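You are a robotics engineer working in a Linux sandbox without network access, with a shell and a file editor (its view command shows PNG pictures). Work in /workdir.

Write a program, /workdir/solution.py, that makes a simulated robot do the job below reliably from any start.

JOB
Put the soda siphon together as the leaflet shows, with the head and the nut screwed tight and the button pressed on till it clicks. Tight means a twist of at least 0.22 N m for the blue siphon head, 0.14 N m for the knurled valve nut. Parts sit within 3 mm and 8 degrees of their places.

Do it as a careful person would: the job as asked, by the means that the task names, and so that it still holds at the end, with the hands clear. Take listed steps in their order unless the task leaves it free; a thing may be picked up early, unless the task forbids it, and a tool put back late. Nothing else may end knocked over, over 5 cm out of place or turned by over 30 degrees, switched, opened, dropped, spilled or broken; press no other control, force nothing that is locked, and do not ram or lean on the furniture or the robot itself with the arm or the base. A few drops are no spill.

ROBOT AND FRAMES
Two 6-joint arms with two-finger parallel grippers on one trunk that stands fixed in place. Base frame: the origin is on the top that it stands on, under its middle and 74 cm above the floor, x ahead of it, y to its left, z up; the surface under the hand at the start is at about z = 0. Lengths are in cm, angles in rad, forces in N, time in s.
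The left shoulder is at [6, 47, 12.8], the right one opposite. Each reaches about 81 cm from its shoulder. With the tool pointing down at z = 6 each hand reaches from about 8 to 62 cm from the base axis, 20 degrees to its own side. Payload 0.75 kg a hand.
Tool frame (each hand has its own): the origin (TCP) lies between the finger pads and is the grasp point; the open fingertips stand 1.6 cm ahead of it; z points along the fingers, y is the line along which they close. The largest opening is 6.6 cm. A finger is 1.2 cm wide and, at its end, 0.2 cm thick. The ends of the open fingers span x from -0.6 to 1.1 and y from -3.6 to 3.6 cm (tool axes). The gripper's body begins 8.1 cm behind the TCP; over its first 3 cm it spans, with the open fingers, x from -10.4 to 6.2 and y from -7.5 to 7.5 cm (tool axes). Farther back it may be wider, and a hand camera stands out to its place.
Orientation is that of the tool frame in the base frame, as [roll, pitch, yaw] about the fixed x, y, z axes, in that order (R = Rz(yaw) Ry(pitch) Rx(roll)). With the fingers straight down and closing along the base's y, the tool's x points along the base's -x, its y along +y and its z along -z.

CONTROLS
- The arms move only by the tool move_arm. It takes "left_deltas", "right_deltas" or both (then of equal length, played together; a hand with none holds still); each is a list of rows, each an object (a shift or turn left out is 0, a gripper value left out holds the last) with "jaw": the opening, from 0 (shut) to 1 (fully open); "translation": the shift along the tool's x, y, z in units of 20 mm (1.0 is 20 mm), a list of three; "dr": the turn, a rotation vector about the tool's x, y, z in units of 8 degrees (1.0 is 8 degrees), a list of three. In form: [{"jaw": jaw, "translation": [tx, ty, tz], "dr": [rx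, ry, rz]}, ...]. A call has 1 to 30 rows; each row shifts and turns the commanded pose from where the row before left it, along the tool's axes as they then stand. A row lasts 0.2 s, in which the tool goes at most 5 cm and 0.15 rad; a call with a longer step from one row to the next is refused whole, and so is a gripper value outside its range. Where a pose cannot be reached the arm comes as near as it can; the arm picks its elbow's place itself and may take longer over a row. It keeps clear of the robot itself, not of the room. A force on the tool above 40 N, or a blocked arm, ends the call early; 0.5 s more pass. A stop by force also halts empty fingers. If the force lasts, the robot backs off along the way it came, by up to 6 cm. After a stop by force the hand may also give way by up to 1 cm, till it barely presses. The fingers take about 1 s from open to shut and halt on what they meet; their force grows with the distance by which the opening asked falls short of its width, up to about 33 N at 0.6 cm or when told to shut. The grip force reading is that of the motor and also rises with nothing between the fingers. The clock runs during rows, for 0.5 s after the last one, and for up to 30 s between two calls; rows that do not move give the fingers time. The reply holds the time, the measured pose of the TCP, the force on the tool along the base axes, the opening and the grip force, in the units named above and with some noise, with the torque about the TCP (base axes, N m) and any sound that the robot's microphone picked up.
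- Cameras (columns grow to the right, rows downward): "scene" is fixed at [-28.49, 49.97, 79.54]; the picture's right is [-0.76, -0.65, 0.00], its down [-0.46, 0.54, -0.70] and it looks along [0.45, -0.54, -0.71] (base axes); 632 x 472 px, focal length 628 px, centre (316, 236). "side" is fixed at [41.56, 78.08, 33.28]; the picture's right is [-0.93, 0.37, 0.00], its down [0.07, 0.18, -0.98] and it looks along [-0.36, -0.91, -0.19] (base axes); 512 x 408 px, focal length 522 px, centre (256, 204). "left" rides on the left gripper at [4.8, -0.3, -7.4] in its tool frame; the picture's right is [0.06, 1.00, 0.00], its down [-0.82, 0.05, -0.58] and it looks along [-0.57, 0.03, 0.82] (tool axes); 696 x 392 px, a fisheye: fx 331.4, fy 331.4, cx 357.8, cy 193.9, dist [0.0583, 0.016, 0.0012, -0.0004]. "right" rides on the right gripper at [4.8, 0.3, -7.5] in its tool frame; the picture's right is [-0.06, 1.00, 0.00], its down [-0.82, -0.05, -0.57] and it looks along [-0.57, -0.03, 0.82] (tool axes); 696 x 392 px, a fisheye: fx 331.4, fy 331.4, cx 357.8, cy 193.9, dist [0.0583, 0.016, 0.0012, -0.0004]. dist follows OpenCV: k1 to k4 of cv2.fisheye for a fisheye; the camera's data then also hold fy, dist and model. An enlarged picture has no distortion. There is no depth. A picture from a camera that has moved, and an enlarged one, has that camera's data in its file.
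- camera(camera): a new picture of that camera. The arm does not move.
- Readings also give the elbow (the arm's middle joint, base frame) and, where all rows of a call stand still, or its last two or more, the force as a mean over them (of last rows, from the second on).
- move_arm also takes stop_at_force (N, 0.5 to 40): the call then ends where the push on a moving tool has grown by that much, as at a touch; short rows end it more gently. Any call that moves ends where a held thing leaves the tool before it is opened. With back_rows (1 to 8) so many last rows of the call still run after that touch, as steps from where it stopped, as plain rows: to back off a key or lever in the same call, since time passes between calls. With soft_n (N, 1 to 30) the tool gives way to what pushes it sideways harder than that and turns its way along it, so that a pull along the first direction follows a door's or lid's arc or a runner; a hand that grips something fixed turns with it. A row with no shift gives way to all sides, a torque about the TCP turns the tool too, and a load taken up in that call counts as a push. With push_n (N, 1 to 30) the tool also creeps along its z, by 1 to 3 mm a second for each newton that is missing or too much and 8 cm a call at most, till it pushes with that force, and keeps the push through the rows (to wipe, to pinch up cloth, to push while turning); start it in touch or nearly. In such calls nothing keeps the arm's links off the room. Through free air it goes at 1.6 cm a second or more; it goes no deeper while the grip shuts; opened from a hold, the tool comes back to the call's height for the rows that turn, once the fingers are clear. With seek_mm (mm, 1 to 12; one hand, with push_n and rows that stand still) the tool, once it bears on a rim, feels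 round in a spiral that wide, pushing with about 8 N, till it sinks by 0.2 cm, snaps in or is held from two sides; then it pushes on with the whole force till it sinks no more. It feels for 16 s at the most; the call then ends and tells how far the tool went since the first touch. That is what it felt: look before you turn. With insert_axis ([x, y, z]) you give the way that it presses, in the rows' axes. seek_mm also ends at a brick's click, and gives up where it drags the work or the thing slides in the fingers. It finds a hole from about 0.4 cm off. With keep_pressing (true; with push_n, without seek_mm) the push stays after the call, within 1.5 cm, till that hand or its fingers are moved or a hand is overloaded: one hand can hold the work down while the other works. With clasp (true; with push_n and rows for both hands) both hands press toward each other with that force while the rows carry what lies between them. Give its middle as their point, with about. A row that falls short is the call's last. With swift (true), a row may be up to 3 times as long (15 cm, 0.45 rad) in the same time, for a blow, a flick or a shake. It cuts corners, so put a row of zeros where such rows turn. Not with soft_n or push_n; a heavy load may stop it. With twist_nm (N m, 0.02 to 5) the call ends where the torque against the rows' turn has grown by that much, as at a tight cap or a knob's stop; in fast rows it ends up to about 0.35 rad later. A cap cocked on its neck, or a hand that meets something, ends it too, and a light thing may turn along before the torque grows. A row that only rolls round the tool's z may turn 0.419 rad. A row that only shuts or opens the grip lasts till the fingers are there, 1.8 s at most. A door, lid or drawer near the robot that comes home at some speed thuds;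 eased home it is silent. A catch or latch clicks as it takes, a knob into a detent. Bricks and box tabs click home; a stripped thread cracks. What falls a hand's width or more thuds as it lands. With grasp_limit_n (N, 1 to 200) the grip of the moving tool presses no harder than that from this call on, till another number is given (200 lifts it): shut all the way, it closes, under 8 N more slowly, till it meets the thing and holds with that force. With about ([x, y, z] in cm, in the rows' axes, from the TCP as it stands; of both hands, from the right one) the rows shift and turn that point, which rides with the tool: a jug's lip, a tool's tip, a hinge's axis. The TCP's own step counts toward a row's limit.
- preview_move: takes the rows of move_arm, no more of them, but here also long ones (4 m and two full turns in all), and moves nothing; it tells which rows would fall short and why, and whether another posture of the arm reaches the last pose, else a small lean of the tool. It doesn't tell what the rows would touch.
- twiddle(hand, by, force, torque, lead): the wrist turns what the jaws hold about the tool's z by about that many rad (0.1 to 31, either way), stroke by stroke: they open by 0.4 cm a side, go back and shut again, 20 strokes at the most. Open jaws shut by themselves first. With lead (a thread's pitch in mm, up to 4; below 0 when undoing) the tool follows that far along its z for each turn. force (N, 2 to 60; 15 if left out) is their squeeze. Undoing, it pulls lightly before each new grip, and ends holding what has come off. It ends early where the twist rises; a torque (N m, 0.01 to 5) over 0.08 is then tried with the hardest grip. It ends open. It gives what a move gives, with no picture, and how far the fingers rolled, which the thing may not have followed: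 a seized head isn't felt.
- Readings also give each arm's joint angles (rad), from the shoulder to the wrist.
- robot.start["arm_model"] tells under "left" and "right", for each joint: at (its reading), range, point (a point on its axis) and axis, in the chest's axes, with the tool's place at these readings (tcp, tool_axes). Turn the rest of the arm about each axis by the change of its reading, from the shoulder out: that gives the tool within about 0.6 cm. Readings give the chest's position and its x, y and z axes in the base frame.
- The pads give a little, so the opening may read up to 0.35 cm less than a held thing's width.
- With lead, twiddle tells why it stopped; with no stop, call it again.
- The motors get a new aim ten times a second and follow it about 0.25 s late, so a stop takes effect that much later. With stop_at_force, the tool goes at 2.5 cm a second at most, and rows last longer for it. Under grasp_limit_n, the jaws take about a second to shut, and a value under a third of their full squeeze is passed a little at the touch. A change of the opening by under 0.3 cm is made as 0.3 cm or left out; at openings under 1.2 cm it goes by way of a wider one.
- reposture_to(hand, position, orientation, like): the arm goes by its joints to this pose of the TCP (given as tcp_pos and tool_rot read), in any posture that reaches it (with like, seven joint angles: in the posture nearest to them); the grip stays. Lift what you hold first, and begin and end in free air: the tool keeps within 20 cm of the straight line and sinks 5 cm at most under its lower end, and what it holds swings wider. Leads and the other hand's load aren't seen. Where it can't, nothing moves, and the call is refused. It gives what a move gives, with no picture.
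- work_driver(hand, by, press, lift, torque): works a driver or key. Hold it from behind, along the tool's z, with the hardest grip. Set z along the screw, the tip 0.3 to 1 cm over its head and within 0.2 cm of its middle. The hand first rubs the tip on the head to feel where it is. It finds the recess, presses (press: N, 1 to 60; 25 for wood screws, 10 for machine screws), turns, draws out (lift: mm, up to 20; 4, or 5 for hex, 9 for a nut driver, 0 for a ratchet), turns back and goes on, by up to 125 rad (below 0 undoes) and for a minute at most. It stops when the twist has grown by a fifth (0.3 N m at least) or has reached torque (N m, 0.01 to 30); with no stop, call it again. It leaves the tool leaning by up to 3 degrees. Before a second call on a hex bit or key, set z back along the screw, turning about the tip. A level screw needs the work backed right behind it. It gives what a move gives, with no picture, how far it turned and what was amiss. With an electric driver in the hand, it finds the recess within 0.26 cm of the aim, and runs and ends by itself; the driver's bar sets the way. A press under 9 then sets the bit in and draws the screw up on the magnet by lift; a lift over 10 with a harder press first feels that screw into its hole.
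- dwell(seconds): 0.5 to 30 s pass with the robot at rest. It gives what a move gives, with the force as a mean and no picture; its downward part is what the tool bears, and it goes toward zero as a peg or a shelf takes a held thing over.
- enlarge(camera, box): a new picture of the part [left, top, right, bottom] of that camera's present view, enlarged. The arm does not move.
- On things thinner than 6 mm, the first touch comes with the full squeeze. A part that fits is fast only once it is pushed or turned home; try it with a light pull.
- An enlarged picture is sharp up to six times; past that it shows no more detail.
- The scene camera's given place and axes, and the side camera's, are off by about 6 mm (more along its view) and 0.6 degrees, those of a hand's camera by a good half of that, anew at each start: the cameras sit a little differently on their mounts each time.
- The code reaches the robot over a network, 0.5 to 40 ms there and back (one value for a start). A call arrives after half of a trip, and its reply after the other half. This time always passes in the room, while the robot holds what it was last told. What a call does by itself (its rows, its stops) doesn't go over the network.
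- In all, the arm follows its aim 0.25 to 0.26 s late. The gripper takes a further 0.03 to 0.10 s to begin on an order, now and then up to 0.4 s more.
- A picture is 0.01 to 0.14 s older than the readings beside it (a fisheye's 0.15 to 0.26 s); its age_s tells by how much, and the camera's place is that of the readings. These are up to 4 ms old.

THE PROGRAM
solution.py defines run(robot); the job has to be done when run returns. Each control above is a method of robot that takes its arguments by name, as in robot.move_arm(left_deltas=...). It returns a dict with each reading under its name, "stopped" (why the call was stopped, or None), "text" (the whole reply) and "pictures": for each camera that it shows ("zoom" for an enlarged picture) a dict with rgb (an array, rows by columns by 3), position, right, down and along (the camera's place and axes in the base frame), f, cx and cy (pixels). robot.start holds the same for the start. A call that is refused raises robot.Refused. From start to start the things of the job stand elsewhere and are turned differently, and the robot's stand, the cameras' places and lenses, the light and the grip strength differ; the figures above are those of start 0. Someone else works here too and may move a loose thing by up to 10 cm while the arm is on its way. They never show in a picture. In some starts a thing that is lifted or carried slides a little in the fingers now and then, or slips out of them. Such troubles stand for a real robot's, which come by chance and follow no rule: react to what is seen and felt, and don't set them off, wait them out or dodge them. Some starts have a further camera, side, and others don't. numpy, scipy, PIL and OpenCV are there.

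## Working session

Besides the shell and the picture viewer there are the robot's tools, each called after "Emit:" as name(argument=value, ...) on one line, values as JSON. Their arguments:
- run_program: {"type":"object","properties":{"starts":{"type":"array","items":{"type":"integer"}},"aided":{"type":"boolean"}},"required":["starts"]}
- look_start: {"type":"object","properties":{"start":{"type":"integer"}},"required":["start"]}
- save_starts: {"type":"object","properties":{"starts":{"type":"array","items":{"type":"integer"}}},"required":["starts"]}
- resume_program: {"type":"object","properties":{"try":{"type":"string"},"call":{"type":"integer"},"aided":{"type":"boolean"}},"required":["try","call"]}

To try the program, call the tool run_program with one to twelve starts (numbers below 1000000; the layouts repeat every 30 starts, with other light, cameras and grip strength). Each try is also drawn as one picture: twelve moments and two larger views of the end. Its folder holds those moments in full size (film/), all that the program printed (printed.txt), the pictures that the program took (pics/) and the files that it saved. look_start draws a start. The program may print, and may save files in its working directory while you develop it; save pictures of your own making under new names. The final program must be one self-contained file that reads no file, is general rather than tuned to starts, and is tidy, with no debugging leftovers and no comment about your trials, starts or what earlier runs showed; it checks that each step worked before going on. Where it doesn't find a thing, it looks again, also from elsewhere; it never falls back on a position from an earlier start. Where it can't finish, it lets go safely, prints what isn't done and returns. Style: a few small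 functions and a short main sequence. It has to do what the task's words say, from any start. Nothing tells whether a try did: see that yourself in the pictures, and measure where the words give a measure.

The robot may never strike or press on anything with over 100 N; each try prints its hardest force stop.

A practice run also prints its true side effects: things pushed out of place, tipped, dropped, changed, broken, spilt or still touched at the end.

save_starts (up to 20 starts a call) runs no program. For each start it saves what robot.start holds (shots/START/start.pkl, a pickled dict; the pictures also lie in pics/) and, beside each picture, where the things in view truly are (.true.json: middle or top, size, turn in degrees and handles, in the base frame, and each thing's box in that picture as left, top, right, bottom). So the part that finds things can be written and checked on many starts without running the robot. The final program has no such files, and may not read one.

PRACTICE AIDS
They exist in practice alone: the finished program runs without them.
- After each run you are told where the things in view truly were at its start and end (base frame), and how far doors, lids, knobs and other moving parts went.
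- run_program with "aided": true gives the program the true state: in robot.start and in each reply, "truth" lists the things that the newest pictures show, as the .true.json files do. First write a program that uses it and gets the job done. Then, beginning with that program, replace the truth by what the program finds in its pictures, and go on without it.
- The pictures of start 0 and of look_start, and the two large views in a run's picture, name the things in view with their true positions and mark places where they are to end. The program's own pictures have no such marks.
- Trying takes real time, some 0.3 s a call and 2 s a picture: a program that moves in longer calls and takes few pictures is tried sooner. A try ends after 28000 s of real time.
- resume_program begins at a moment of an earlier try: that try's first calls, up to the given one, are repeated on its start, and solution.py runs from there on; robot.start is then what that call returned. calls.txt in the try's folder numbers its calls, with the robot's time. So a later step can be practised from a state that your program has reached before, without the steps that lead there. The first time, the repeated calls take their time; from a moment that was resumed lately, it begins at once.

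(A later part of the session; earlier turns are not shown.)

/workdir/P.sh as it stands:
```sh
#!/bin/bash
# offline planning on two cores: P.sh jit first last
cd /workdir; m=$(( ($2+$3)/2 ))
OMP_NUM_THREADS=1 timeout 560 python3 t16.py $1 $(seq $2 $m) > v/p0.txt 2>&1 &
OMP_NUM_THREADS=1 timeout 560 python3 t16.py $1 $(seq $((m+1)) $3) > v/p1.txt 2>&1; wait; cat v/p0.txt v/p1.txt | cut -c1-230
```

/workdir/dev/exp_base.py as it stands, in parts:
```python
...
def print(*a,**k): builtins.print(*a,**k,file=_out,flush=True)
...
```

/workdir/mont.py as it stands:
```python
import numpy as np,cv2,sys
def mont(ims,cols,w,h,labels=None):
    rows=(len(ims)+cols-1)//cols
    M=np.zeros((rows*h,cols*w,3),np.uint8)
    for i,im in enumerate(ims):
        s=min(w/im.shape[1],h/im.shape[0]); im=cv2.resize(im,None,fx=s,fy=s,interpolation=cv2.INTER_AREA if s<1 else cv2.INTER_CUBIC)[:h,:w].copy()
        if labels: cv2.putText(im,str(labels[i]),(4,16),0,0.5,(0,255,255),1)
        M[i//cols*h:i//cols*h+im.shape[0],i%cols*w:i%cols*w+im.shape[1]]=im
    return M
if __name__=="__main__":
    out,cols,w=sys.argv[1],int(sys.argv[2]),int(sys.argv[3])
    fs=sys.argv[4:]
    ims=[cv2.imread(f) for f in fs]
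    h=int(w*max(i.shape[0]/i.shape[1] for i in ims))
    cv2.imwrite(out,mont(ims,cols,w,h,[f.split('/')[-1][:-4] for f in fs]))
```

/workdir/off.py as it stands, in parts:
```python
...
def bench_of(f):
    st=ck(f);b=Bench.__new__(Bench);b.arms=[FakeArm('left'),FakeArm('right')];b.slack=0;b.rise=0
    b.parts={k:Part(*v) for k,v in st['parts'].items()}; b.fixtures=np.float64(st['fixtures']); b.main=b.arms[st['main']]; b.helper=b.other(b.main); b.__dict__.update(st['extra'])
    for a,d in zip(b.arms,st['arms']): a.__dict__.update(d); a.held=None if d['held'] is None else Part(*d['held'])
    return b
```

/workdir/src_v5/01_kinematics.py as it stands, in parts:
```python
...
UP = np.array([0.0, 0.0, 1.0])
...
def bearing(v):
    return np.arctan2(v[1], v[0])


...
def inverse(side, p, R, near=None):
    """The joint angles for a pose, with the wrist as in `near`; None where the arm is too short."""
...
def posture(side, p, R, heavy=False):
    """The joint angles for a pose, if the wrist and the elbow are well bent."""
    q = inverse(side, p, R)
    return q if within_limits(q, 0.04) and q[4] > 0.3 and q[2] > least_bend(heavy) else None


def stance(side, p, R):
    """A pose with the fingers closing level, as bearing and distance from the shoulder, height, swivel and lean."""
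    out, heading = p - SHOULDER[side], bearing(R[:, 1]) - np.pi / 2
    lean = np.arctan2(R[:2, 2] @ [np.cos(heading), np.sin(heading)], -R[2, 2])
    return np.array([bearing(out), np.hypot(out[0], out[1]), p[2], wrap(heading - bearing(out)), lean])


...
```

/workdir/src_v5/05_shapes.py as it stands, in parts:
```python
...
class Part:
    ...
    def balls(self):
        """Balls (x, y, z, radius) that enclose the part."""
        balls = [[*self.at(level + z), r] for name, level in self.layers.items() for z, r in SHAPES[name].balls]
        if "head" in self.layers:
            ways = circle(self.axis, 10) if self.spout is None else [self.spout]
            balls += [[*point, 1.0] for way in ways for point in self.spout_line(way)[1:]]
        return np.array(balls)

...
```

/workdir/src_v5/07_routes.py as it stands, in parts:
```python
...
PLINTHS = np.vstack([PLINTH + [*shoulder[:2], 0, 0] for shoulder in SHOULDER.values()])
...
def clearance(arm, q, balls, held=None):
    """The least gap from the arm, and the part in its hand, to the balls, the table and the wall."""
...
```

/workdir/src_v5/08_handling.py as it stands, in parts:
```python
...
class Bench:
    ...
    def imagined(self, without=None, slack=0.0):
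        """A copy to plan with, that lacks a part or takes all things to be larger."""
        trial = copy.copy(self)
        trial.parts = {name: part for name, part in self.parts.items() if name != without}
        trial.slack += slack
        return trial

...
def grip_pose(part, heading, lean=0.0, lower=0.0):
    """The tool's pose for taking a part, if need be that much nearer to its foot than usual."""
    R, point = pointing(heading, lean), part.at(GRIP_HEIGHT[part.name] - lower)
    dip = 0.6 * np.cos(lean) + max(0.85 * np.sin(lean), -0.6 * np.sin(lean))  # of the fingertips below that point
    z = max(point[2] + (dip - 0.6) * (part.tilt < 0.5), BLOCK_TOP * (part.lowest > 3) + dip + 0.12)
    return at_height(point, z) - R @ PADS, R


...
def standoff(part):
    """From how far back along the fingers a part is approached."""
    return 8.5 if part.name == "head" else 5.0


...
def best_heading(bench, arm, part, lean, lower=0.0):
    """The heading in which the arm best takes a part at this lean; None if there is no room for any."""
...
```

```bash
cd /workdir; grep -E "CHECKPOINT|found|TROUBLE" runs/048_start116/out.txt | cut -c1-200 | tail -22; cat off.py | head -40; cat > t42.py <<'EOF'
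__name__='x'
exec(open('t16.py').read())
b=bench_of('runs/048_start116/ck_head1.txt'); part=b.parts['head']; arm=b.helper
print(part.p,part.axis,part.spout,arm.wall)
for lean in (0,0.35,0.65,0.72,0.92,-0.35,-0.65,-0.72):
        for turn_ in (0,np.pi):
            h=bearing(part.axis)+turn_; p,R=grip_pose(part,h,lean); s=''
            for sh in (0, 3 * UP,-standoff(part) * R[:, 2]):
                q=inverse(arm.side,p+sh,R); ok=posture(arm.side,p+sh,R) is not None
                oth=np.vstack([o.balls() for k,o in b.parts.items() if k!='head'])
                w=arm.wall; arm.wall=99
                s+=f" | {'ok' if ok else 'NO'} pl {clearance(arm,q,PLINTHS):.1f} all {clearance(arm,q,b.balls(without='head')):.1f}"; arm.wall=w; s+=f" wall {clearance(arm,q,oth[:0]):.1f}"
            st=stance(arm.side,p,R)
            print('  ',lean,'r %.1f sw %.1f'%(st[1],st[3]),s, best_heading(b.imagined(slack=-0.7),arm,part,lean))
EOF
python3 t42.py
```

```text
TROUBLE 205 neither arm has room to move the head {'bottle': ([3.1, 18.2, 8.8], 0), 'tube': ([3.1, 18.1, 10.3], 0), 'seal': ([3.1, 18.1, 18.4], 0), 'pin': ([21.0, 15.8, 6.4], 0), 'head': ([8.9, -32.7,
CHECKPOINT head1 call 205 t 325.4
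found head [ 11.11 -31.21   2.95] [-0.96  0.12 -0.25] 0.76 terr [-0.96  1.89  0.51] tilt 105
TROUBLE 209 neither arm has room to move the head {'bottle': ([3.1, 18.2, 8.8], 0), 'tube': ([3.1, 18.1, 10.3], 0), 'seal': ([3.1, 18.1, 18.4], 0), 'pin': ([21.0, 15.8, 6.4], 0), 'head': ([8.9, -32.7,
CHECKPOINT head2 call 209 t 331.6
found head [ 11.1  -31.22   3.01] [-0.96  0.12 -0.25] 0.75 terr [-0.97  1.88  0.57] tilt 105
TROUBLE 213 neither arm has room to move the head {'bottle': ([3.1, 18.2, 8.8], 0), 'tube': ([3.1, 18.1, 10.3], 0), 'seal': ([3.1, 18.1, 18.4], 0), 'pin': ([21.0, 15.8, 6.4], 0), 'head': ([8.9, -32.7,
CHECKPOINT head3 call 213 t 338.0
found head [ 11.1  -31.18   2.98] [-0.96  0.12 -0.25] 0.75 terr [-0.97  1.91  0.54] tilt 105
TROUBLE 217 neither arm has room to move the head {'bottle': ([3.1, 18.2, 8.8], 0), 'tube': ([3.1, 18.1, 10.3], 0), 'seal': ([3.1, 18.1, 18.4], 0), 'pin': ([21.0, 15.8, 6.4], 0), 'head': ([8.9, -32.7,
CHECKPOINT head4 call 217 t 344.3
found head [ 11.14 -31.18   2.98] [-0.96  0.12 -0.26] 0.76 terr [-0.92  1.91  0.54] tilt 105
TROUBLE 221 neither arm has room to move the head {'bottle': ([3.1, 18.2, 8.8], 0), 'tube': ([3.1, 18.1, 10.3], 0), 'seal': ([3.1, 18.1, 18.4], 0), 'pin': ([21.0, 15.8, 6.4], 0), 'head': ([8.9, -32.7,
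CHECKPOINT head5 call 221 t 350.5
found head [ 11.11 -31.19   2.94] [-0.96  0.12 -0.25] 0.77 terr [-0.95  1.91  0.5 ] tilt 105
TROUBLE 225 neither arm has room to move the head {'bottle': ([3.1, 18.2, 8.8], 0), 'tube': ([3.1, 18.1, 10.3], 0), 'seal': ([3.1, 18.1, 18.4], 0), 'pin': ([21.0, 15.8, 6.4], 0), 'head': ([8.9, -32.7,
CHECKPOINT head6 call 225 t 356.9
found head [ 11.1  -31.2    2.95] [-0.96  0.12 -0.25] 0.75 terr [-0.97  1.91  0.51] tilt 105
TROUBLE 229 neither arm has room to move the head {'bottle': ([3.1, 18.2, 8.8], 0), 'tube': ([3.1, 18.1, 10.3], 0), 'seal': ([3.1, 18.1, 18.4], 0), 'pin': ([21.0, 15.8, 6.4], 0), 'head': ([8.9, -32.7,
CHECKPOINT head7 call 229 t 363.1
found head [ 11.1  -31.19   2.94] [-0.96  0.12 -0.26] 0.76 terr [-0.96  1.91  0.49] tilt 105
TROUBLE 233 neither arm has room to move the head {'bottle': ([3.1, 18.2, 8.8], 0), 'tube': ([3.1, 18.1, 10.3], 0), 'seal': ([3.1, 18.1, 18.4], 0), 'pin': ([21.0, 15.8, 6.4], 0), 'head': ([8.9, -32.7,
# offline helpers
import glob,pickle,sys,time,json,os
for f in sorted(glob.glob('/workdir/src/[01]*.py')): exec(compile(open(f).read(),f,'exec'))
np.set_printoptions(precision=2,suppress=True,linewidth=200)
from mont import mont
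class FakeArm(Arm):
    def __init__(s,side):
        s.heard="";s.wood_blue=75;s.side=side;s.offsets=np.zeros(6);s.mount=np.zeros(6);s.aim=s.goal=np.zeros(6);s.load=0;s.held=None;s.wall=57;s.way=np.zeros(6)
def load(run,arms=None):
    "all pictures of a run as Views (attribute n = call number)"
    log=pickle.load(open(run+'/log.pkl','rb'));arms=arms or [FakeArm('left'),FakeArm('right')];views=[];truth={};files=[f for f in sorted(glob.glob(run+'/pics/*.png'),key=lambda f:int(os.path.basename(f).split('_')[0])) if not os.path.basename(f).startswith('000_')]
    files=files[len(files)-sum(n in('camera','enlarge') for n,_,_ in log):]
    for i,(name,k,r) in enumerate(log):
        if 'left_tcp_pos' in r:
            for a in arms: a.note(r)
        for t in r.get('truth') or []: truth[t['name'].split()[-1]]=t
        if name in('camera','enlarge'):
            c='zoom' if name=='enlarge' else k['camera'];p=dict(r['pictures'][c])
            f=files.pop(0);assert f.endswith(c+'.png'),(f,c)
            if 'rgb' not in p: p['rgb']=cv2.imread(f)[...,::-1].copy()
            arm={'left':arms[0],'right':arms[1]}.get(k['camera'])
            v=View(p,arm);v.n=k.get('n',i);v.file=f;v.cam=k['camera'];v.truth=dict(truth);v.opening=arm.opening if arm else None;views.append(v)
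    return arms,views,truth
def draw(v,parts,blockers=(),im=None,col=(0,255,0)):
    im=np.ascontiguousarray(np.clip(255*(v.rgb[...,::-1]/255.)**.8,0,255).astype(np.uint8)) if im is None else im
    for p in parts:
        pts,_=p.edges(v,[b for b in list(blockers)+list(parts) if b is not p])
        for u in v.project(pts): cv2.circle(im,(int(round(u[0]*4)),int(round(u[1]*4))),5,col,-1,cv2.LINE_AA,2)
    return im
def calarms(f):
    d={};exec(open(f).read(),d);arms=[FakeArm('left'),FakeArm('right')]
    for a,(o,m) in zip(arms,d['CAL']): a.offsets=np.array(o);a.mount=np.array(m)
    return arms
def loadcal(run):
    arms=[FakeArm('left'),FakeArm('right')]
    cal=eval([l for l in open(run+'/out.txt') if l.startswith('CAL')][0][4:])
    for a,(o,m) in zip(arms,cal): a.offsets=np.array(o);a.mount=np.array(m)
    return load(run,arms)
import base64,zlib
def ck(f):
[ 11.08 -31.18   2.96] [-0.96  0.12 -0.25] [-0.08 -0.98 -0.15] 67.0
   0 r 16.4 sw 1.7  | ok pl -0.8 all -0.8 wall 7.4 | ok pl 0.1 all 0.1 wall 4.9 | ok pl 2.9 all 2.9 wall 2.0 None
   0 r 16.4 sw -1.5  | ok pl -0.8 all -0.8 wall 7.4 | ok pl 0.1 all 0.1 wall 4.9 | ok pl 2.9 all 2.9 wall 2.0 None
   0.35 r 16.5 sw 1.7  | ok pl -0.7 all -0.7 wall 6.5 | ok pl 0.2 all 0.2 wall 9.0 | ok pl 3.1 all 3.1 wall 8.7 None
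   0.35 r 16.4 sw -1.5  | ok pl -1.4 all -1.4 wall 6.5 | ok pl -0.2 all -0.2 wall 6.7 | ok pl 2.4 all 2.4 wall 5.2 None
   0.65 r 16.5 sw 1.7  | ok pl -0.6 all -0.6 wall 4.5 | ok pl 0.2 all 0.2 wall 7.5 | ok pl 3.1 all 3.1 wall 9.0 None
   0.65 r 16.4 sw -1.5  | ok pl -1.5 all -1.5 wall 4.5 | ok pl -0.6 all -0.6 wall 7.5 | ok pl 1.9 all 1.9 wall 9.0 None
   0.72 r 16.5 sw 1.7  | ok pl -0.6 all -0.6 wall 3.8 | ok pl 0.2 all 0.2 wall 6.8 | ok pl 3.1 all 3.1 wall 9.0 None
   0.72 r 16.4 sw -1.5  | ok pl -1.5 all -1.5 wall 3.8 | ok pl -0.6 all -0.6 wall 6.8 | ok pl 1.8 all 1.8 wall 9.0 None
   0.92 r 16.5 sw 1.7  | ok pl -0.4 all -0.4 wall 1.9 | ok pl 0.2 all 0.2 wall 4.9 | ok pl 3.4 all 3.4 wall 7.0 None
   0.92 r 16.4 sw -1.5  | ok pl -1.4 all -1.4 wall 1.9 | ok pl -0.9 all -0.9 wall 4.9 | ok pl 1.7 all 1.7 wall 7.0 None
   -0.35 r 16.4 sw 1.7  | ok pl -1.4 all -1.4 wall 6.5 | ok pl -0.2 all -0.2 wall 6.7 | ok pl 2.4 all 2.4 wall 5.2 None
   -0.35 r 16.5 sw -1.4  | ok pl -0.7 all -0.7 wall 6.5 | ok pl 0.2 all 0.2 wall 9.0 | ok pl 3.1 all 3.1 wall 8.7 None
   -0.65 r 16.4 sw 1.6  | ok pl -1.5 all -1.5 wall 3.6 | ok pl -0.6 all -0.6 wall 6.6 | ok pl 2.0 all 2.0 wall 9.0 None
   -0.65 r 16.5 sw -1.4  | ok pl -0.6 all -0.6 wall 3.6 | ok pl 0.2 all 0.2 wall 6.6 | ok pl 3.1 all 3.1 wall 9.0 None
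   -0.72 r 16.4 sw 1.6  | ok pl -1.5 all -1.5 wall 2.6 | ok pl -0.6 all -0.6 wall 5.6 | ok pl 1.9 all 1.9 wall 9.0 None
   -0.72 r 16.5 sw -1.4  | ok pl -0.6 all -0.6 wall 2.6 | ok pl 0.2 all 0.2 wall 5.6 | ok pl 3.1 all 3.1 wall 9.0 None
```

```bash
cd /workdir; ./P.sh 2 0 59 | grep -E "FAIL"; cat src/01*.py | head -220
```

```text
55 bott:M0.0>(14,18) seal:M-0.6>(2,19) head:M0.0>(23,5)L head:M0.9>(24,5) pin:M0.6>(28,18) FAIL no way to [7.59 8.36 7.1 ] | 13s
"""Assembles a soda siphon: dip tube, seal, head, valve pin, nut and button, in the leaflet's order.

Lengths are in cm, angles in rad, forces in N. Poses are (position, rotation matrix) in the base frame.
"""
import copy
import itertools

import cv2
import numpy as np
from scipy import ndimage
from scipy.spatial.transform import Rotation

UP = np.array([0.0, 0.0, 1.0])


class Trouble(Exception):
    """A step did not work out."""


# ---------------------------------------------------------------- kinematics

SHOULDER = {"left": np.array([6.0, 47.0, 12.8]), "right": np.array([6.0, -47.0, 12.8])}
HANDED = {"left": -1, "right": 1}
JOINT_LOW = np.array([-2.96, -1.75, 0.3, -2.96, -1.75, -2.96])
JOINT_HIGH = np.array([2.96, 1.17, 2.9, 2.96, 2.16, 2.96])


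def turn(vector):
    return cv2.Rodrigues(np.asarray(vector, float))[0]


def turn_vector(R):
    return Rotation.from_matrix(R).as_rotvec()


def about_y(angle):
    c, s = np.cos(angle), np.sin(angle)
    return np.array([[c, 0, s], [0, 1, 0], [-s, 0, c]])


def about_z(angle):
    c, s = np.cos(angle), np.sin(angle)
    return np.array([[c, -s, 0], [s, c, 0], [0, 0, 1]])


def unit(v):
    return v / np.linalg.norm(v, axis=-1, keepdims=True)


def wrap(angle):
    return (angle + np.pi) % (2 * np.pi) - np.pi


def bearing(v):
    return np.arctan2(v[1], v[0])


def at_height(p, z):
    return np.array([p[0], p[1], z])


def apart(a, b):
    """The distance as seen from above."""
    return np.hypot(a[0] - b[0], a[1] - b[1])


def circle(axis, count):
    """Directions evenly spread round an axis."""
    across = unit(np.cross(axis, [0.3, 0.5, 0.1]))
    return np.array([turn(axis * angle) @ across for angle in np.arange(count) * 2 * np.pi / count])


def pointing(heading, lean=0.0):
    """Fingers down, the camera looking toward `heading`; `lean` tips the fingers that way too."""
    return about_z(heading) @ about_y(np.pi - lean)


def chain(side, q):
    """The tool's pose, and a point on and the direction of each joint's axis."""
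    s, shoulder = HANDED[side], SHOULDER[side]
    waist = about_z(s * q[0])
    elbow = shoulder + waist @ about_y(q[1]) @ [6.0, 0.0, 30.0]
    forearm = waist @ about_y(q[1] + q[2])
    wrist = elbow + 30.0 * forearm[:, 2]
    rolled = forearm @ about_z(s * q[3])
    R = rolled @ about_y(q[4]) @ about_z(s * q[5])
    points = np.array([shoulder, shoulder, elbow, wrist, wrist, wrist])
    axes = np.array([s * UP, waist[:, 1], waist[:, 1], s * forearm[:, 2], rolled[:, 1], s * R[:, 2]])
    return wrist + 20.0 * R[:, 2], R, points, axes


def forward(side, q):
    return chain(side, q)[:2]


def jacobian(side, q, point=None):
    """The shift of a point on the tool (the TCP if left out) and the tool's turn, for each joint."""
    p, _, points, axes = chain(side, q)
    return np.hstack([np.cross(axes, (p if point is None else point) - points), axes]).T


def inverse(side, p, R, near=None):
    """The joint angles for a pose, with the wrist as in `near`; None where the arm is too short."""
    s, upper, crook = HANDED[side], np.hypot(6.0, 30.0), np.arctan2(6.0, 30.0)
    w = p - 20.0 * R[:, 2] - SHOULDER[side]
    cosine = (w @ w - upper ** 2 - 900.0) / (60.0 * upper)
    if abs(cosine) > 1:
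        return None
    bend = np.arccos(cosine)
    lift = np.arctan2(np.hypot(w[0], w[1]), w[2]) - np.arctan2(30 * np.sin(bend), upper + 30 * cosine) - crook
    M = (about_z(bearing(w)) @ about_y(lift + bend + crook)).T @ R
    q = np.array([s * bearing(w), lift, bend + crook, s * np.arctan2(M[1, 2], M[0, 2]),
                  np.arccos(np.clip(M[2, 2], -1, 1)), s * np.arctan2(M[2, 1], -M[2, 0])])
    if abs(wrap(q[3] - (0.0 if near is None else near[3]))) > np.pi / 2:
        q[3:] = wrap(q[3] + np.pi), -q[4], wrap(q[5] + np.pi)
    return q


def within_limits(q, margin=0.0):
    return q is not None and bool(np.all(q > JOINT_LOW + margin) and np.all(q < JOINT_HIGH - margin))


def least_bend(heavy):
    """How far the elbow stays bent: in a straighter arm, the joints' friction reads as a large force."""
    return 1.1 if heavy else 0.85


def posture(side, p, R, heavy=False):
    """The joint angles for a pose, if the wrist and the elbow are well bent."""
    q = inverse(side, p, R)
    return q if within_limits(q, 0.04) and q[4] > 0.3 and q[2] > least_bend(heavy) else None


def stance(side, p, R):
    """A pose with the fingers closing level, as bearing and distance from the shoulder, height, swivel and lean."""
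    out, heading = p - SHOULDER[side], bearing(R[:, 1]) - np.pi / 2
    lean = np.arctan2(R[:2, 2] @ [np.cos(heading), np.sin(heading)], -R[2, 2])
    return np.array([bearing(out), np.hypot(out[0], out[1]), p[2], wrap(heading - bearing(out)), lean])


def stance_pose(side, numbers):
    direction, distance, z, swivel, lean = numbers
    return at_height(SHOULDER[side], z) + distance * about_z(direction)[:, 0], pointing(direction + swivel, lean)


def gravity_torque(side, q):
    _, R, points, axes = chain(side, q)
    weights = [(7.85, (points[1] + points[2]) / 2, 1), (7.85, (points[2] + points[3]) / 2, 2),
               (8.8, points[3] + R @ [-1.0, 0.0, 8.0], 5)]
    torque = np.zeros(6)
    for weight, centre, last in weights:
        arms = np.cross(centre - points[:last + 1], -UP)
        torque[:last + 1] += weight * np.sum(arms * axes[:last + 1], axis=1) / 100
    return torque


def eased(steps):
    """Fractions of a move, row by row, that start and end slowly; `steps` rows would do at full speed."""
    n = int(np.ceil(steps)) + (3 if steps > 1 else 1)
    speed = np.minimum(np.minimum(np.arange(1, n + 1) / 2, np.arange(n, 0, -1) / 3), 1.0)
    return np.cumsum(speed) / speed.sum()
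```

```bash
cd /workdir; ls src; cat src/02*.py; cat src/10*.py; grep -n "def balls" -A22 src/*.py | sed -n 1,80p; grep -n "def lowest" -B2 -A8 src/*.py
```

```text
01_kinematics.py
02_arm.py
03_view.py
04_calibrate.py
05_shapes.py
06_finding.py
07_routes.py
08_handling.py
09_fitting.py
10_main.py
# ---------------------------------------------------------------- the arms

OPEN = 6.6
STIFFNESS = np.array([43.0, 265.0, 227.0, 10.0, 37.0, 10.4])  # of the joints, N m / rad
FIRMNESS = 22.0  # of a hand that presses down, N / cm


class Arm:
    """One arm. Joint angles and poses are the true ones: the readings plus the calibrated offsets."""

    def __init__(self, robot, side):
        self.robot, self.side = robot, side
        self.offsets = np.zeros(6)
        self.mount = np.zeros(6)  # the camera's shift and turn on its mount, tool axes
        self.way = np.zeros(6)  # which way each joint last went
        self.held = None  # the part in the hand, in the tool's frame
        self.source = None  # where that part was taken from, and how the tool was turned there
        self.load = 0.0  # the downward force on the hand
        self.squeeze = 200  # the most that the fingers may press with
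        self.wall = 57.0  # how far out to its side there is room
        self.heard = ""
        self.note(robot.start)
        self.goal = self.q
        self.aim = self.q  # what the motors are told

    def note(self, reply):
        self.reply = reply
        R = Rotation.from_euler("xyz", reply[self.side + "_tool_rot"]).as_matrix()
        near = np.delete(reply[self.side + "_joint angles"], 2)
        self.read = inverse(self.side, np.array(reply[self.side + "_tcp_pos"]), R, near)
        if self.read is None or np.abs(self.read - near).max() > 0.02:
            self.read = near
        self.opening = reply[self.side + "_opening"]
        self.strain = np.linalg.norm(reply[self.side + "_force"])
        self.torque = -R[:, 2] @ reply[self.side + "_moment"]
        self.heard += reply.get("heard") or ""

    def order(self, control, **arguments):
        try:
            self.note(control(**arguments))
        except self.robot.Refused as refusal:
            raise Trouble(f"the {self.side} arm refused a move: {refusal}") from None

    @property
    def q(self):
        return self.read + self.offsets

    @property
    def pose(self):
        return forward(self.side, self.q)

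    @property
    def push(self):
        """The force with which the hand presses down, going by how far it stays above its goal."""
        return FIRMNESS * (self.pose[0][2] - forward(self.side, self.goal)[0][2])

    @property
    def carried(self):
        """The part in the hand, in the base frame."""
        return self.held.moved(*self.pose[::-1])

    def recalibrate(self, offsets, mount):
        self.aim, self.goal = self.aim + offsets - self.offsets, self.goal + offsets - self.offsets
        self.offsets, self.mount = offsets, mount

    def lag(self, q, push=0.0):
        """How far the aim has to lie beyond a joint's goal: against sag or for a push, and against friction each way."""
        g = gravity_torque(self.side, q)
        carried = jacobian(self.side, q)[2] * (self.load - push) / 100 / STIFFNESS
        sag = np.array([0, -2.8 * g[1] - 2, -7, 0, -6 * g[4], 0]) / 1000 + carried
        return sag, np.array([3.5, 9.5 + abs(g[1]), 8.5, 3, 5, 3.5]) / 1000

    def reposture(self, aim):
        """Tells the motors an absolute aim, which makes it known again after a stop."""
        p, R = forward(self.side, aim - self.offsets)
        self.order(self.robot.reposture_to, hand=self.side, position=p.tolist(),
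                   orientation=Rotation.from_matrix(R).as_euler("xyz").tolist(),
                   like=np.insert(aim - self.offsets, 2, 0.0).tolist())
        self.aim = aim

    def rows(self, aims):
        """The rows of move_arm that lead through these aims."""
        rows, (p0, R0) = [], forward(self.side, self.aim - self.offsets)
        for aim in aims:
            p1, R1 = forward(self.side, aim - self.offsets)
            rows.append({"translation": (R0.T @ (p1 - p0) / 2).tolist(),
                         "dr": (np.degrees(turn_vector(R0.T @ R1)) / 8).tolist()})
            p0, R0 = p1, R1
        return rows

    def send(self, aims, width=None):
        """Moves through the aims, a row each, or more where a row would be too long."""
        steps, aims = zip([self.aim, *aims], aims), []
        for a, b in steps:
            (p0, R0), (p1, R1) = forward(self.side, a - self.offsets), forward(self.side, b - self.offsets)
            count = int(max(np.linalg.norm(p1 - p0) / 4.5, np.linalg.norm(turn_vector(R0.T @ R1)) / 0.144)) + 1
            aims.extend(np.linspace(a, b, count + 1)[1:])
        for first in range(0, len(aims), 30):
            part = aims[first:first + 30]
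            rows = self.rows(part)
            if width is not None:
                rows[0]["jaw"] = float(np.clip(width / OPEN, 0, 1))
            self.order(self.robot.move_arm, grasp_limit_n=self.squeeze, **{self.side + "_deltas": rows})
            self.aim = part[-1]
            if self.reply["stopped"]:
                self.aim = self.goal = self.q
                raise Trouble(f"the {self.side} arm was stopped: {self.reply['stopped']}")

    def follow(self, path, width=None):
        """Goes along a path of joint angles, leading each joint by its lag."""
        aims, turned_at = [], self.q
        for q in path:
            ahead = q - turned_at
            self.way = np.where(np.abs(ahead) > 0.0015, np.sign(ahead), self.way)
            turned_at = np.where(ahead * self.way > 0, q, turned_at)
            sag, friction = self.lag(q)
            aims.append(q + sag + self.way * friction)
        self.goal = path[-1]
        self.send(aims, width)

    def swing_path(self, start, end, pace=1.0):
        reach = np.linalg.norm(forward(self.side, end)[0] - forward(self.side, start)[0])
        change = np.abs(end - start)
        steps = max(reach / 2.5, (change[0] + abs(sum((end - start)[[1, 2, 4]])) + change[3] + change[5]) / 0.115,
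                    change[:3].max() / 0.055) / pace
        return [start + (end - start) * f for f in eased(steps)]

    def line_path(self, start, p, R, speed=8.0):
        """A straight way for the tool, at `speed` cm/s; None if the joints don't allow it."""
        p0, R0 = forward(self.side, start)
        swivel = turn_vector(R0.T @ R)
        path = [start]
        for f in eased(max(np.linalg.norm(p - p0) / (0.2 * speed), np.linalg.norm(swivel) / 0.1)):
            q = inverse(self.side, p0 + (p - p0) * f, R0 @ turn(swivel * f), path[-1])
            if not within_limits(q, -0.03) or np.abs(q - path[-1]).max() > 0.5:
                return None
            path.append(q)
        return path[1:]

    def line(self, p, R=None, speed=8.0, width=None):
        path = self.line_path(self.goal, p, forward(self.side, self.goal)[1] if R is None else R, speed)
        if path is None:
            raise Trouble(f"the {self.side} arm can't reach {np.round(p, 1)}")
        self.follow(path, width)

    def settle(self, tolerance=0.04, tries=6):
        """Nudges the joints that friction has left off their goal, till the tool is within the tolerance."""
        for _ in range(tries):
            miss = self.goal - self.q
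            twist = jacobian(self.side, self.q) @ miss
            if np.linalg.norm(twist[:3]) < tolerance and np.linalg.norm(twist[3:]) < max(0.012, tolerance / 10):
                break
            sag, friction = self.lag(self.goal)
            now, off = self.aim - self.q, np.abs(miss) > 0.0009
            edge = sag + 0.8 * np.sign(miss) * friction
            lead = np.where(miss > 0, np.maximum(now, edge), np.minimum(now, edge))
            aim = np.where(off, self.goal + np.clip(lead, sag - 3 * friction, sag + 3 * friction), self.aim)
            self.way = np.where(off, np.sign(miss), self.way)
            self.send([(self.aim + aim) / 2, aim])
        return np.linalg.norm(forward(self.side, self.goal)[0] - self.pose[0])

    def press(self, force, floor=0.0):
        """Goes straight down till the hand stands and bears this force; False if the TCP gets to the floor first."""
        p, sunk = forward(self.side, self.goal)[0], 0.0
        for _ in range(30):
            z = self.pose[0][2]
            if z < floor:
                break
            if sunk < 0.1 and self.push > force - 1.5 or self.strain > 35:
                return True
            p = p - np.clip((force - self.push) / FIRMNESS, 0.1, 0.4) * UP
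            self.line(p, speed=4)
            sunk = z - self.pose[0][2]
            log(f"[{P.n}] press {force} z {self.pose[0][2]:.2f} e {self.pose[0] - p} push {self.push:.0f} F {self.reply[self.side + '_force']}")
        return False

    def bear_down(self, force, path):
        """Pushes down with a force all along a path. Only the elbow is led against its friction, so that the hand
        does not pull sideways."""
        self.goal, self.way = path[-1], np.eye(6)[2]
        lags = [self.lag(q, force) for q in path]
        self.send([q + sag + self.way * friction for q, (sag, friction) in zip(path, lags)])

    def shove(self, force):
        """Pushes on what the hand bears on with this force, till it sinks no more."""
        for _ in range(5):
            z = self.pose[0][2]
            self.bear_down(force, [self.q] * 2)
            log(f"[{P.n}] shove {force} p {self.pose[0]} F {self.reply[self.side + '_force']}")
            if self.pose[0][2] > z - 0.08:
                break

    def ease_off(self):
        """Takes the push and the twist off the hand, where it is."""
        self.load, self.goal = 0.0, self.q
        self.send([self.goal + self.lag(self.goal)[0]])

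    def jaws(self, width):
        """Opens or shuts the fingers to a width, waits for them, and returns the opening."""
        self.send([self.aim] * 4, width)
        return self.opening

    def look(self):
        self.wide = View(self.robot.camera(camera=self.side)["pictures"][self.side], self)
        return self.wide

    def zoom(self, point, span):
        """An enlarged picture that shows a ball `span` wide round a point."""
        lens = self.wide
        lens.read = self.read
        lens.place(self.offsets, self.mount)
        (u, v), (height, width) = lens.project(point), lens.rgb.shape[:2]
        half = np.clip(lens.focal[0] * span / 2 / np.linalg.norm(point - lens.c), height / 12, height / 2)
        u, v = np.clip(u, half, width - half), np.clip(v, half, height - half)
        box = [int(np.ceil(u - half)), int(np.ceil(v - half)), int(u + half), int(v + half)]
        return View(self.robot.enlarge(camera=self.side, box=box)["pictures"]["zoom"], self)




# ---------------------------------------------------------------- the job

def stand_down(bench):
    """Sets down what a hand still holds, and takes both hands away."""
    for arm in bench.arms:
        try:
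            free(bench, arm)
            bench.park(arm)
        except Trouble as trouble:
            print(trouble)


def run(robot):
    bench, undone = Bench(robot), list(SEATS)
    try:
        survey(bench)
        while undone and persist(bench, undone[0]):
            del undone[0]
    except Trouble as trouble:
        print(trouble)
    stand_down(bench)
    print("Not done: " + ", ".join(undone) if undone else "The siphon is put together.")
src/05_shapes.py:123:    def balls(self):
src/05_shapes.py-124-        """Balls (x, y, z, radius) that enclose the part."""
src/05_shapes.py-125-        balls = [[*self.at(level + z), r] for name, level in self.layers.items() for z, r in SHAPES[name].balls]
src/05_shapes.py-126-        if "head" in self.layers:
src/05_shapes.py-127-            ways = circle(self.axis, 10) if self.spout is None else [self.spout]
src/05_shapes.py-128-            balls += [[*point, 1.0] for way in ways for point in self.spout_line(way)[1:]]
src/05_shapes.py-129-        return np.array(balls)
src/05_shapes.py-130-
src/05_shapes.py-131-    def edges(self, view, blockers):
src/05_shapes.py-132-        """The part's edges that the view can show: points and their directions."""
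src/05_shapes.py-133-        R = np.array([*circle(self.axis, 4)[:2], self.axis]).T
src/05_shapes.py-134-        layers = [(SHAPES[name].edges((view.c - self.at(level)) @ R, 0.07), level) for name, level in self.layers.items()]
src/05_shapes.py-135-        points = np.vstack([self.at(level) + points @ R.T for (points, _), level in layers])
src/05_shapes.py-136-        ways = np.vstack([ways @ R.T for (_, ways), _ in layers])
src/05_shapes.py-137-        uv = view.project(points)
src/05_shapes.py-138-        shown = np.all((uv > 6) & (uv < np.array(view.rgb.shape[1::-1]) - 7), axis=1)
src/05_shapes.py-139-        points, ways = points[shown], ways[shown]
src/05_shapes.py-140-        steps = np.geomspace(0.06, np.linalg.norm(view.c - points, axis=1), 90, axis=1)
src/05_shapes.py-141-        sight = points[:, None] + unit(view.c - points)[:, None] * steps[..., None]
src/05_shapes.py-142-        hidden = np.any([thing.holds(sight).any(axis=1) for thing in (self, *blockers)], axis=0)
src/05_shapes.py-143-        return points[~hidden], ways[~hidden]
src/05_shapes.py-144-
src/05_shapes.py-145-
--
src/07_routes.py:3:def balls_along(start, end, radius, spacing=2.5):
src/07_routes.py-4-    points = np.linspace(start, end, int(np.linalg.norm(np.subtract(end, start)) / spacing) + 2)
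src/07_routes.py-5-    return np.c_[points, np.full(len(points), radius)]
src/07_routes.py-6-
src/07_routes.py-7-
src/07_routes.py-8-MAST = np.vstack([[0, 0, 2.5, 5.7], [0, 0, 6.5, 4.5], balls_along((0, 0, 8), (-14, 0, 50), 2.5)])
src/07_routes.py-9-PLINTH = np.vstack([[*(z * UP + 9.3 * way), 2.1] for way in circle(UP, 24) for z in (2.0, 6.5)]
src/07_routes.py-10-                   + [[0, 0, 11, 7], balls_along((-9, 0, 2), (-15, 0, 2), 8)])
src/07_routes.py-11-PLINTHS = np.vstack([PLINTH + [*shoulder[:2], 0, 0] for shoulder in SHOULDER.values()])
src/07_routes.py-12-FINGER_BOXES = np.array([[(-0.6, -0.8, 0.0), (1.1, 0.8, 1.6)], [(-1.2, -1.6, -2.0), (1.7, 1.6, 0.0)],
src/07_routes.py-13-                         [(-1.8, -2.4, -4.0), (2.1, 2.4, -2.0)], [(-2.3, -3.2, -6.0), (2.5, 3.2, -4.0)],
src/07_routes.py-14-                         [(-2.7, -4.0, -8.1), (2.7, 4.0, -6.0)]])  # tool frame, with the fingers shut
src/07_routes.py-15-BODY_BOXES = np.array([[(-4, -7.5, -11.5), (4, 7.5, -8.1)], [(-4, -4, -23), (4, 4, -8.1)],
src/07_routes.py-16-                       [(0, -1.7, -9.5), (6.4, 1.7, -6.2)], [(-10.4, -3, -14), (0, 3, -8.1)],
src/07_routes.py-17-                       [(-13, -3, -15), (0, 3, -10.5)]])
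src/07_routes.py-18-HAND_BOXES = np.vstack([FINGER_BOXES + np.array([[0, -OPEN / 2, 0], [0, OPEN / 2, 0]]), BODY_BOXES])
src/07_routes.py-19-HAND_MIDDLES, HAND_HALVES = HAND_BOXES.mean(axis=1), np.diff(HAND_BOXES, axis=1)[:, 0] / 2
src/07_routes.py-20-
src/07_routes.py-21-
src/07_routes.py-22-def arm_balls(arm):
src/07_routes.py-23-    p, R, joints, _ = chain(arm.side, arm.q)
src/07_routes.py-24-    return np.vstack([balls_along(joints[1], joints[2], 5, 4), balls_along(joints[2], joints[3], 5, 4),
src/07_routes.py-25-                      balls_along(joints[3], p, 5, 4), [*(p + R @ [-2, 0, -11]), 11]])
--
src/08_handling.py:38:    def balls(self, without=None):
src/08_handling.py-39-        balls = [part.balls() for name, part in self.parts.items() if name != without]
src/08_handling.py-40-        return np.vstack([self.fixtures, *balls]) + [0, 0, 0, self.slack]
src/08_handling.py-41-
src/08_handling.py-42-    def back_off(self, arm):
src/08_handling.py-43-        """Takes a hand straight out from among things: up with a part in it, otherwise back along the fingers."""
src/08_handling.py-44-        (p, R), balls = forward(arm.side, arm.goal), self.balls()
src/08_handling.py-45-        if clearance(arm, arm.goal, balls, arm.held) < 0.3:
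src/08_handling.py-46-            ends = p + np.arange(22)[:, None] * (-R[:, 2] if arm.held is None else UP)
src/08_handling.py-47-            gaps = [clearance(arm, inverse(arm.side, end, R), balls, arm.held) for end in ends]
src/08_handling.py-48-            arm.line(ends[np.argmax(np.minimum(gaps, 1.0))], speed=6)
src/08_handling.py-49-
src/08_handling.py-50-    def move(self, arm, p, R, speed):
src/08_handling.py-51-        self.back_off(arm)
src/08_handling.py-52-        path = route(arm, p, R, np.vstack([self.balls(), arm_balls(self.other(arm))]), speed)
src/08_handling.py-53-        if path is None:
src/08_handling.py-54-            raise Trouble(f"the {arm.side} arm has no clear way to {np.round(p, 1)}")
src/08_handling.py-55-        arm.follow(path)
src/08_handling.py-56-
src/08_handling.py-57-    def park(self, arm):
src/08_handling.py-58-        if np.abs(arm.goal - PARK).max() > 0.01:
src/08_handling.py-59-            self.move(arm, *forward(arm.side, PARK), 14)
src/08_handling.py-60-
src/05_shapes.py-102-
src/05_shapes.py-103-    @property
src/05_shapes.py:104:    def lowest(self):
src/05_shapes.py-105-        return self.p[2] + (self.shape.corners @ [-np.sin(self.tilt), self.axis[2]]).min()
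src/05_shapes.py-106-
src/05_shapes.py-107-    def moved(self, R, shift):
src/05_shapes.py-108-        return Part(self.name, R @ self.p + shift, R @ self.axis, self.layers,
src/05_shapes.py-109-                    None if self.spout is None else R @ self.spout)
src/05_shapes.py-110-
src/05_shapes.py-111-    def polar(self, points):
src/05_shapes.py-112-        offset = points - self.p
```

```bash
cd /workdir; cat ed.py; sed -n 1,100p src/05_shapes.py; grep -n "HAND_HALVES\|HAND_MIDDLES\|HAND_BOXES\|FINGER_BOXES\|TIPS" src/*.py
```

```text
def sub(f,a,b):
    f='/workdir/src/'+f; import glob; f=glob.glob(f+'*')[0]
    s=open(f).read(); assert s.count(a)==1,(f,a,s.count(a)); open(f,'w').write(s.replace(a,b))
def between(f,a,b,new):
    "replace from the start of a up to the start of b"
    import glob; f=glob.glob('/workdir/src/'+f+'*')[0]
    s=open(f).read(); assert s.count(a)==1,(f,a,s.count(a)); i=s.index(a); j=len(s) if b is None else s.index(b,i+1); open(f,'w').write(s[:i]+new+s[j:])
# ---------------------------------------------------------------- the parts' shapes, and fitting them to pictures

class Shape:
    """A round part. `outline` runs round its section as (radius, height), up the outside and down the
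    inside; a third item marks a corner that shows as a line."""

    CELL = 0.02

    def __init__(self, outline):
        self.corners = np.array([c[:2] for c in outline], float)
        self.crease = np.array([len(c) > 2 for c in outline])
        self.sides = np.roll(self.corners, -1, axis=0) - self.corners
        self.normals = unit(self.sides[:, ::-1] * [1, -1])
        self.radius, self.height = self.corners.max(axis=0)
        section = np.zeros((int(self.height / self.CELL) + 5, int(self.radius / self.CELL) + 5), np.uint8)
        corners = self.corners / self.CELL + [0, 2] - [10, 0] * (self.corners[:, :1] == 0)
        cv2.fillPoly(section, [np.round(corners).astype(np.int32)], 1)
        self.section = cv2.erode(section, np.ones((5, 5))) > 0
        slices = np.array_split(section[2:-2], int(np.ceil(self.height / 1.5)))
        half = self.height / len(slices) / 2
        self.balls = [((2 * k + 1) * half, np.hypot(half, np.nonzero(rows)[1].max() * self.CELL))
                      for k, rows in enumerate(slices)]

    def holds(self, radius, height):
        rows, columns = self.section.shape
        return self.section[np.clip(height / self.CELL + 2.5, 0, rows - 1).astype(int),
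                            np.clip(radius / self.CELL + 0.5, 0, columns - 1).astype(int)]

    def edges(self, eye, spacing):
        """Points on the rims and outlines seen from `eye`, and the edges' directions there."""
        points, ways, azimuth, reach = [], [], bearing(eye), np.hypot(eye[0], eye[1]) + 1e-9
        for k, (r, z) in enumerate(self.corners):
            a = np.linspace(-np.pi, np.pi, int(2 * np.pi * np.sqrt(r) / spacing), endpoint=False)
            faces = [nr * (reach * np.cos(a) - r) + nz * (eye[2] - z) > 0 for nr, nz in self.normals[[k - 1, k]]]
            a = a[(faces[0] != faces[1]) | (faces[0] & self.crease[k])] + azimuth
            points.append(np.c_[r * np.cos(a), r * np.sin(a), np.full(len(a), z)])
            ways.append(np.c_[-np.sin(a), np.cos(a), np.zeros(len(a))])
            (nr, nz), (dr, dz) = self.normals[k], self.sides[k]
            cosine = (r - nz * (eye[2] - z) / nr) / reach if nr > 0.05 else 2
            if abs(cosine) < 1:
                n = int(min(np.hypot(dr, dz), 1.5 * np.sqrt(np.hypot(dr, dz))) / spacing)
                f = (np.arange(n)[:, None] + 0.5) / max(n, 1)
                for a in azimuth + np.arccos(cosine) * np.array([-1, 1]):
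                    way = np.array([dr * np.cos(a), dr * np.sin(a), dz])
                    points.append([r * np.cos(a), r * np.sin(a), z] + f * way)
                    ways.append(np.tile(unit(way), (n, 1)))
        return np.vstack(points), np.vstack(ways)


LINE = True
SHAPES = {
    "bottle": Shape([(0, 0), (4.8, 0, LINE), (4.8, 1.7, LINE), (4.65, 1.8), (4.65, 11.6), (4.4, 13.0), (3.6, 14.2),
                     (1.76, 15.3, LINE), (1.76, 17.5, LINE), (1.24, 17.5, LINE), (1.1, 17.3), (1.1, 15.0), (0, 15.0)]),
    "tube": Shape([(0, 0), (0.5, 0, LINE), (0.5, 14.85), (1.05, 15.6), (1.05, 16.05), (1.46, 16.05, LINE),
                   (1.46, 16.5, LINE), (0.61, 16.5), (0.61, 17.4), (0.46, 17.6), (0.33, 17.6, LINE), (0, 17.6)]),
    "seal": Shape([(0.66, 0, LINE), (1.42, 0), (1.5, 0.08), (1.5, 0.82), (1.42, 0.9), (0.66, 0.9, LINE)]),
    "head": Shape([(1.95, 0, LINE), (2.4, 0, LINE), (2.4, 2.6), (2.05, 3.5), (1.75, 5.0), (1.5, 5.45, LINE),
                   (1.05, 5.45, LINE), (1.05, 6.6, LINE), (0.72, 6.6, LINE), (0.68, 4.2), (0, 4.2),
                   (0, 2.8), (1.85, 2.8)]),
    "pin": Shape([(0, 0), (0.45, 0), (0.56, 0.12), (0.56, 1.95, LINE), (0.3, 1.95), (0.3, 4.5), (0.2, 4.7, LINE),
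                  (0, 4.7)]),
    "nut": Shape([(1.07, 0, LINE), (1.47, 0, LINE), (1.56, 0.09), (1.56, 1.5, LINE), (1.38, 1.7, LINE), (0.36, 1.7, LINE),
                  (0.38, 1.4, LINE), (1.04, 1.4)]),
    "button": Shape([(0.4, 0, LINE), (1.3, 0, LINE), (1.3, 1.3), (1.1, 1.62, LINE), (0, 1.65), (0, 1.0), (0.3, 1.0)]),
}


SPOUT = np.array([(2.6, 4.4), (3.8, 4.4), (4.6, 3.7), (5.3, 2.5)])  # its middle line: radius, height on the head


class Part:
    """A part's place: the middle of its underside, and the way its axis points. `layers` names the part itself
    and what has been fitted onto it, with their heights; `spout` is the way the head's spout points."""

    def __init__(self, name, p, axis=UP, layers=None, spout=None):
        self.name, self.p, self.axis = name, np.array(p, float), unit(np.array(axis, float))
        self.layers, self.spout, self.quality = dict(layers or {name: 0.0}), spout, 0.0
        self.shape = SHAPES[name]

    def at(self, height):
        return self.p + height * self.axis

    @property
    def height(self):
        return max(level + SHAPES[name].height for name, level in self.layers.items())

    @property
    def middle(self):
        return self.at(self.height / 2)

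    @property
    def top(self):
        return self.at(self.height)

    @property
    def tilt(self):
        return np.arccos(np.clip(self.axis[2], -1, 1))

    @property
    def lying(self):
src/07_routes.py:12:FINGER_BOXES = np.array([[(-0.6, -0.8, 0.0), (1.1, 0.8, 1.6)], [(-1.2, -1.6, -2.0), (1.7, 1.6, 0.0)],
src/07_routes.py:18:HAND_BOXES = np.vstack([FINGER_BOXES + np.array([[0, -OPEN / 2, 0], [0, OPEN / 2, 0]]), BODY_BOXES])
src/07_routes.py:19:HAND_MIDDLES, HAND_HALVES = HAND_BOXES.mean(axis=1), np.diff(HAND_BOXES, axis=1)[:, 0] / 2
src/07_routes.py:74:    gaps = np.linalg.norm(np.maximum(np.abs(local[:, None] - HAND_MIDDLES) - HAND_HALVES, 0), axis=-1).min(axis=1)
src/07_routes.py:81:    table = (p[2] + HAND_MIDDLES @ R[2] - HAND_HALVES @ np.abs(R[2]))[3:].min()
src/09_fitting.py:10:TIPS = np.array([0.2, 0.0, 1.6])
src/09_fitting.py:228:    R, level = pointing(heading), stack.at(SEATS[name] + face)[2] + TIPS[2]
src/09_fitting.py:229:    arm.line(stack.at(stack.layers[name] + face + 1.4) - R @ TIPS, R, width=width)
```

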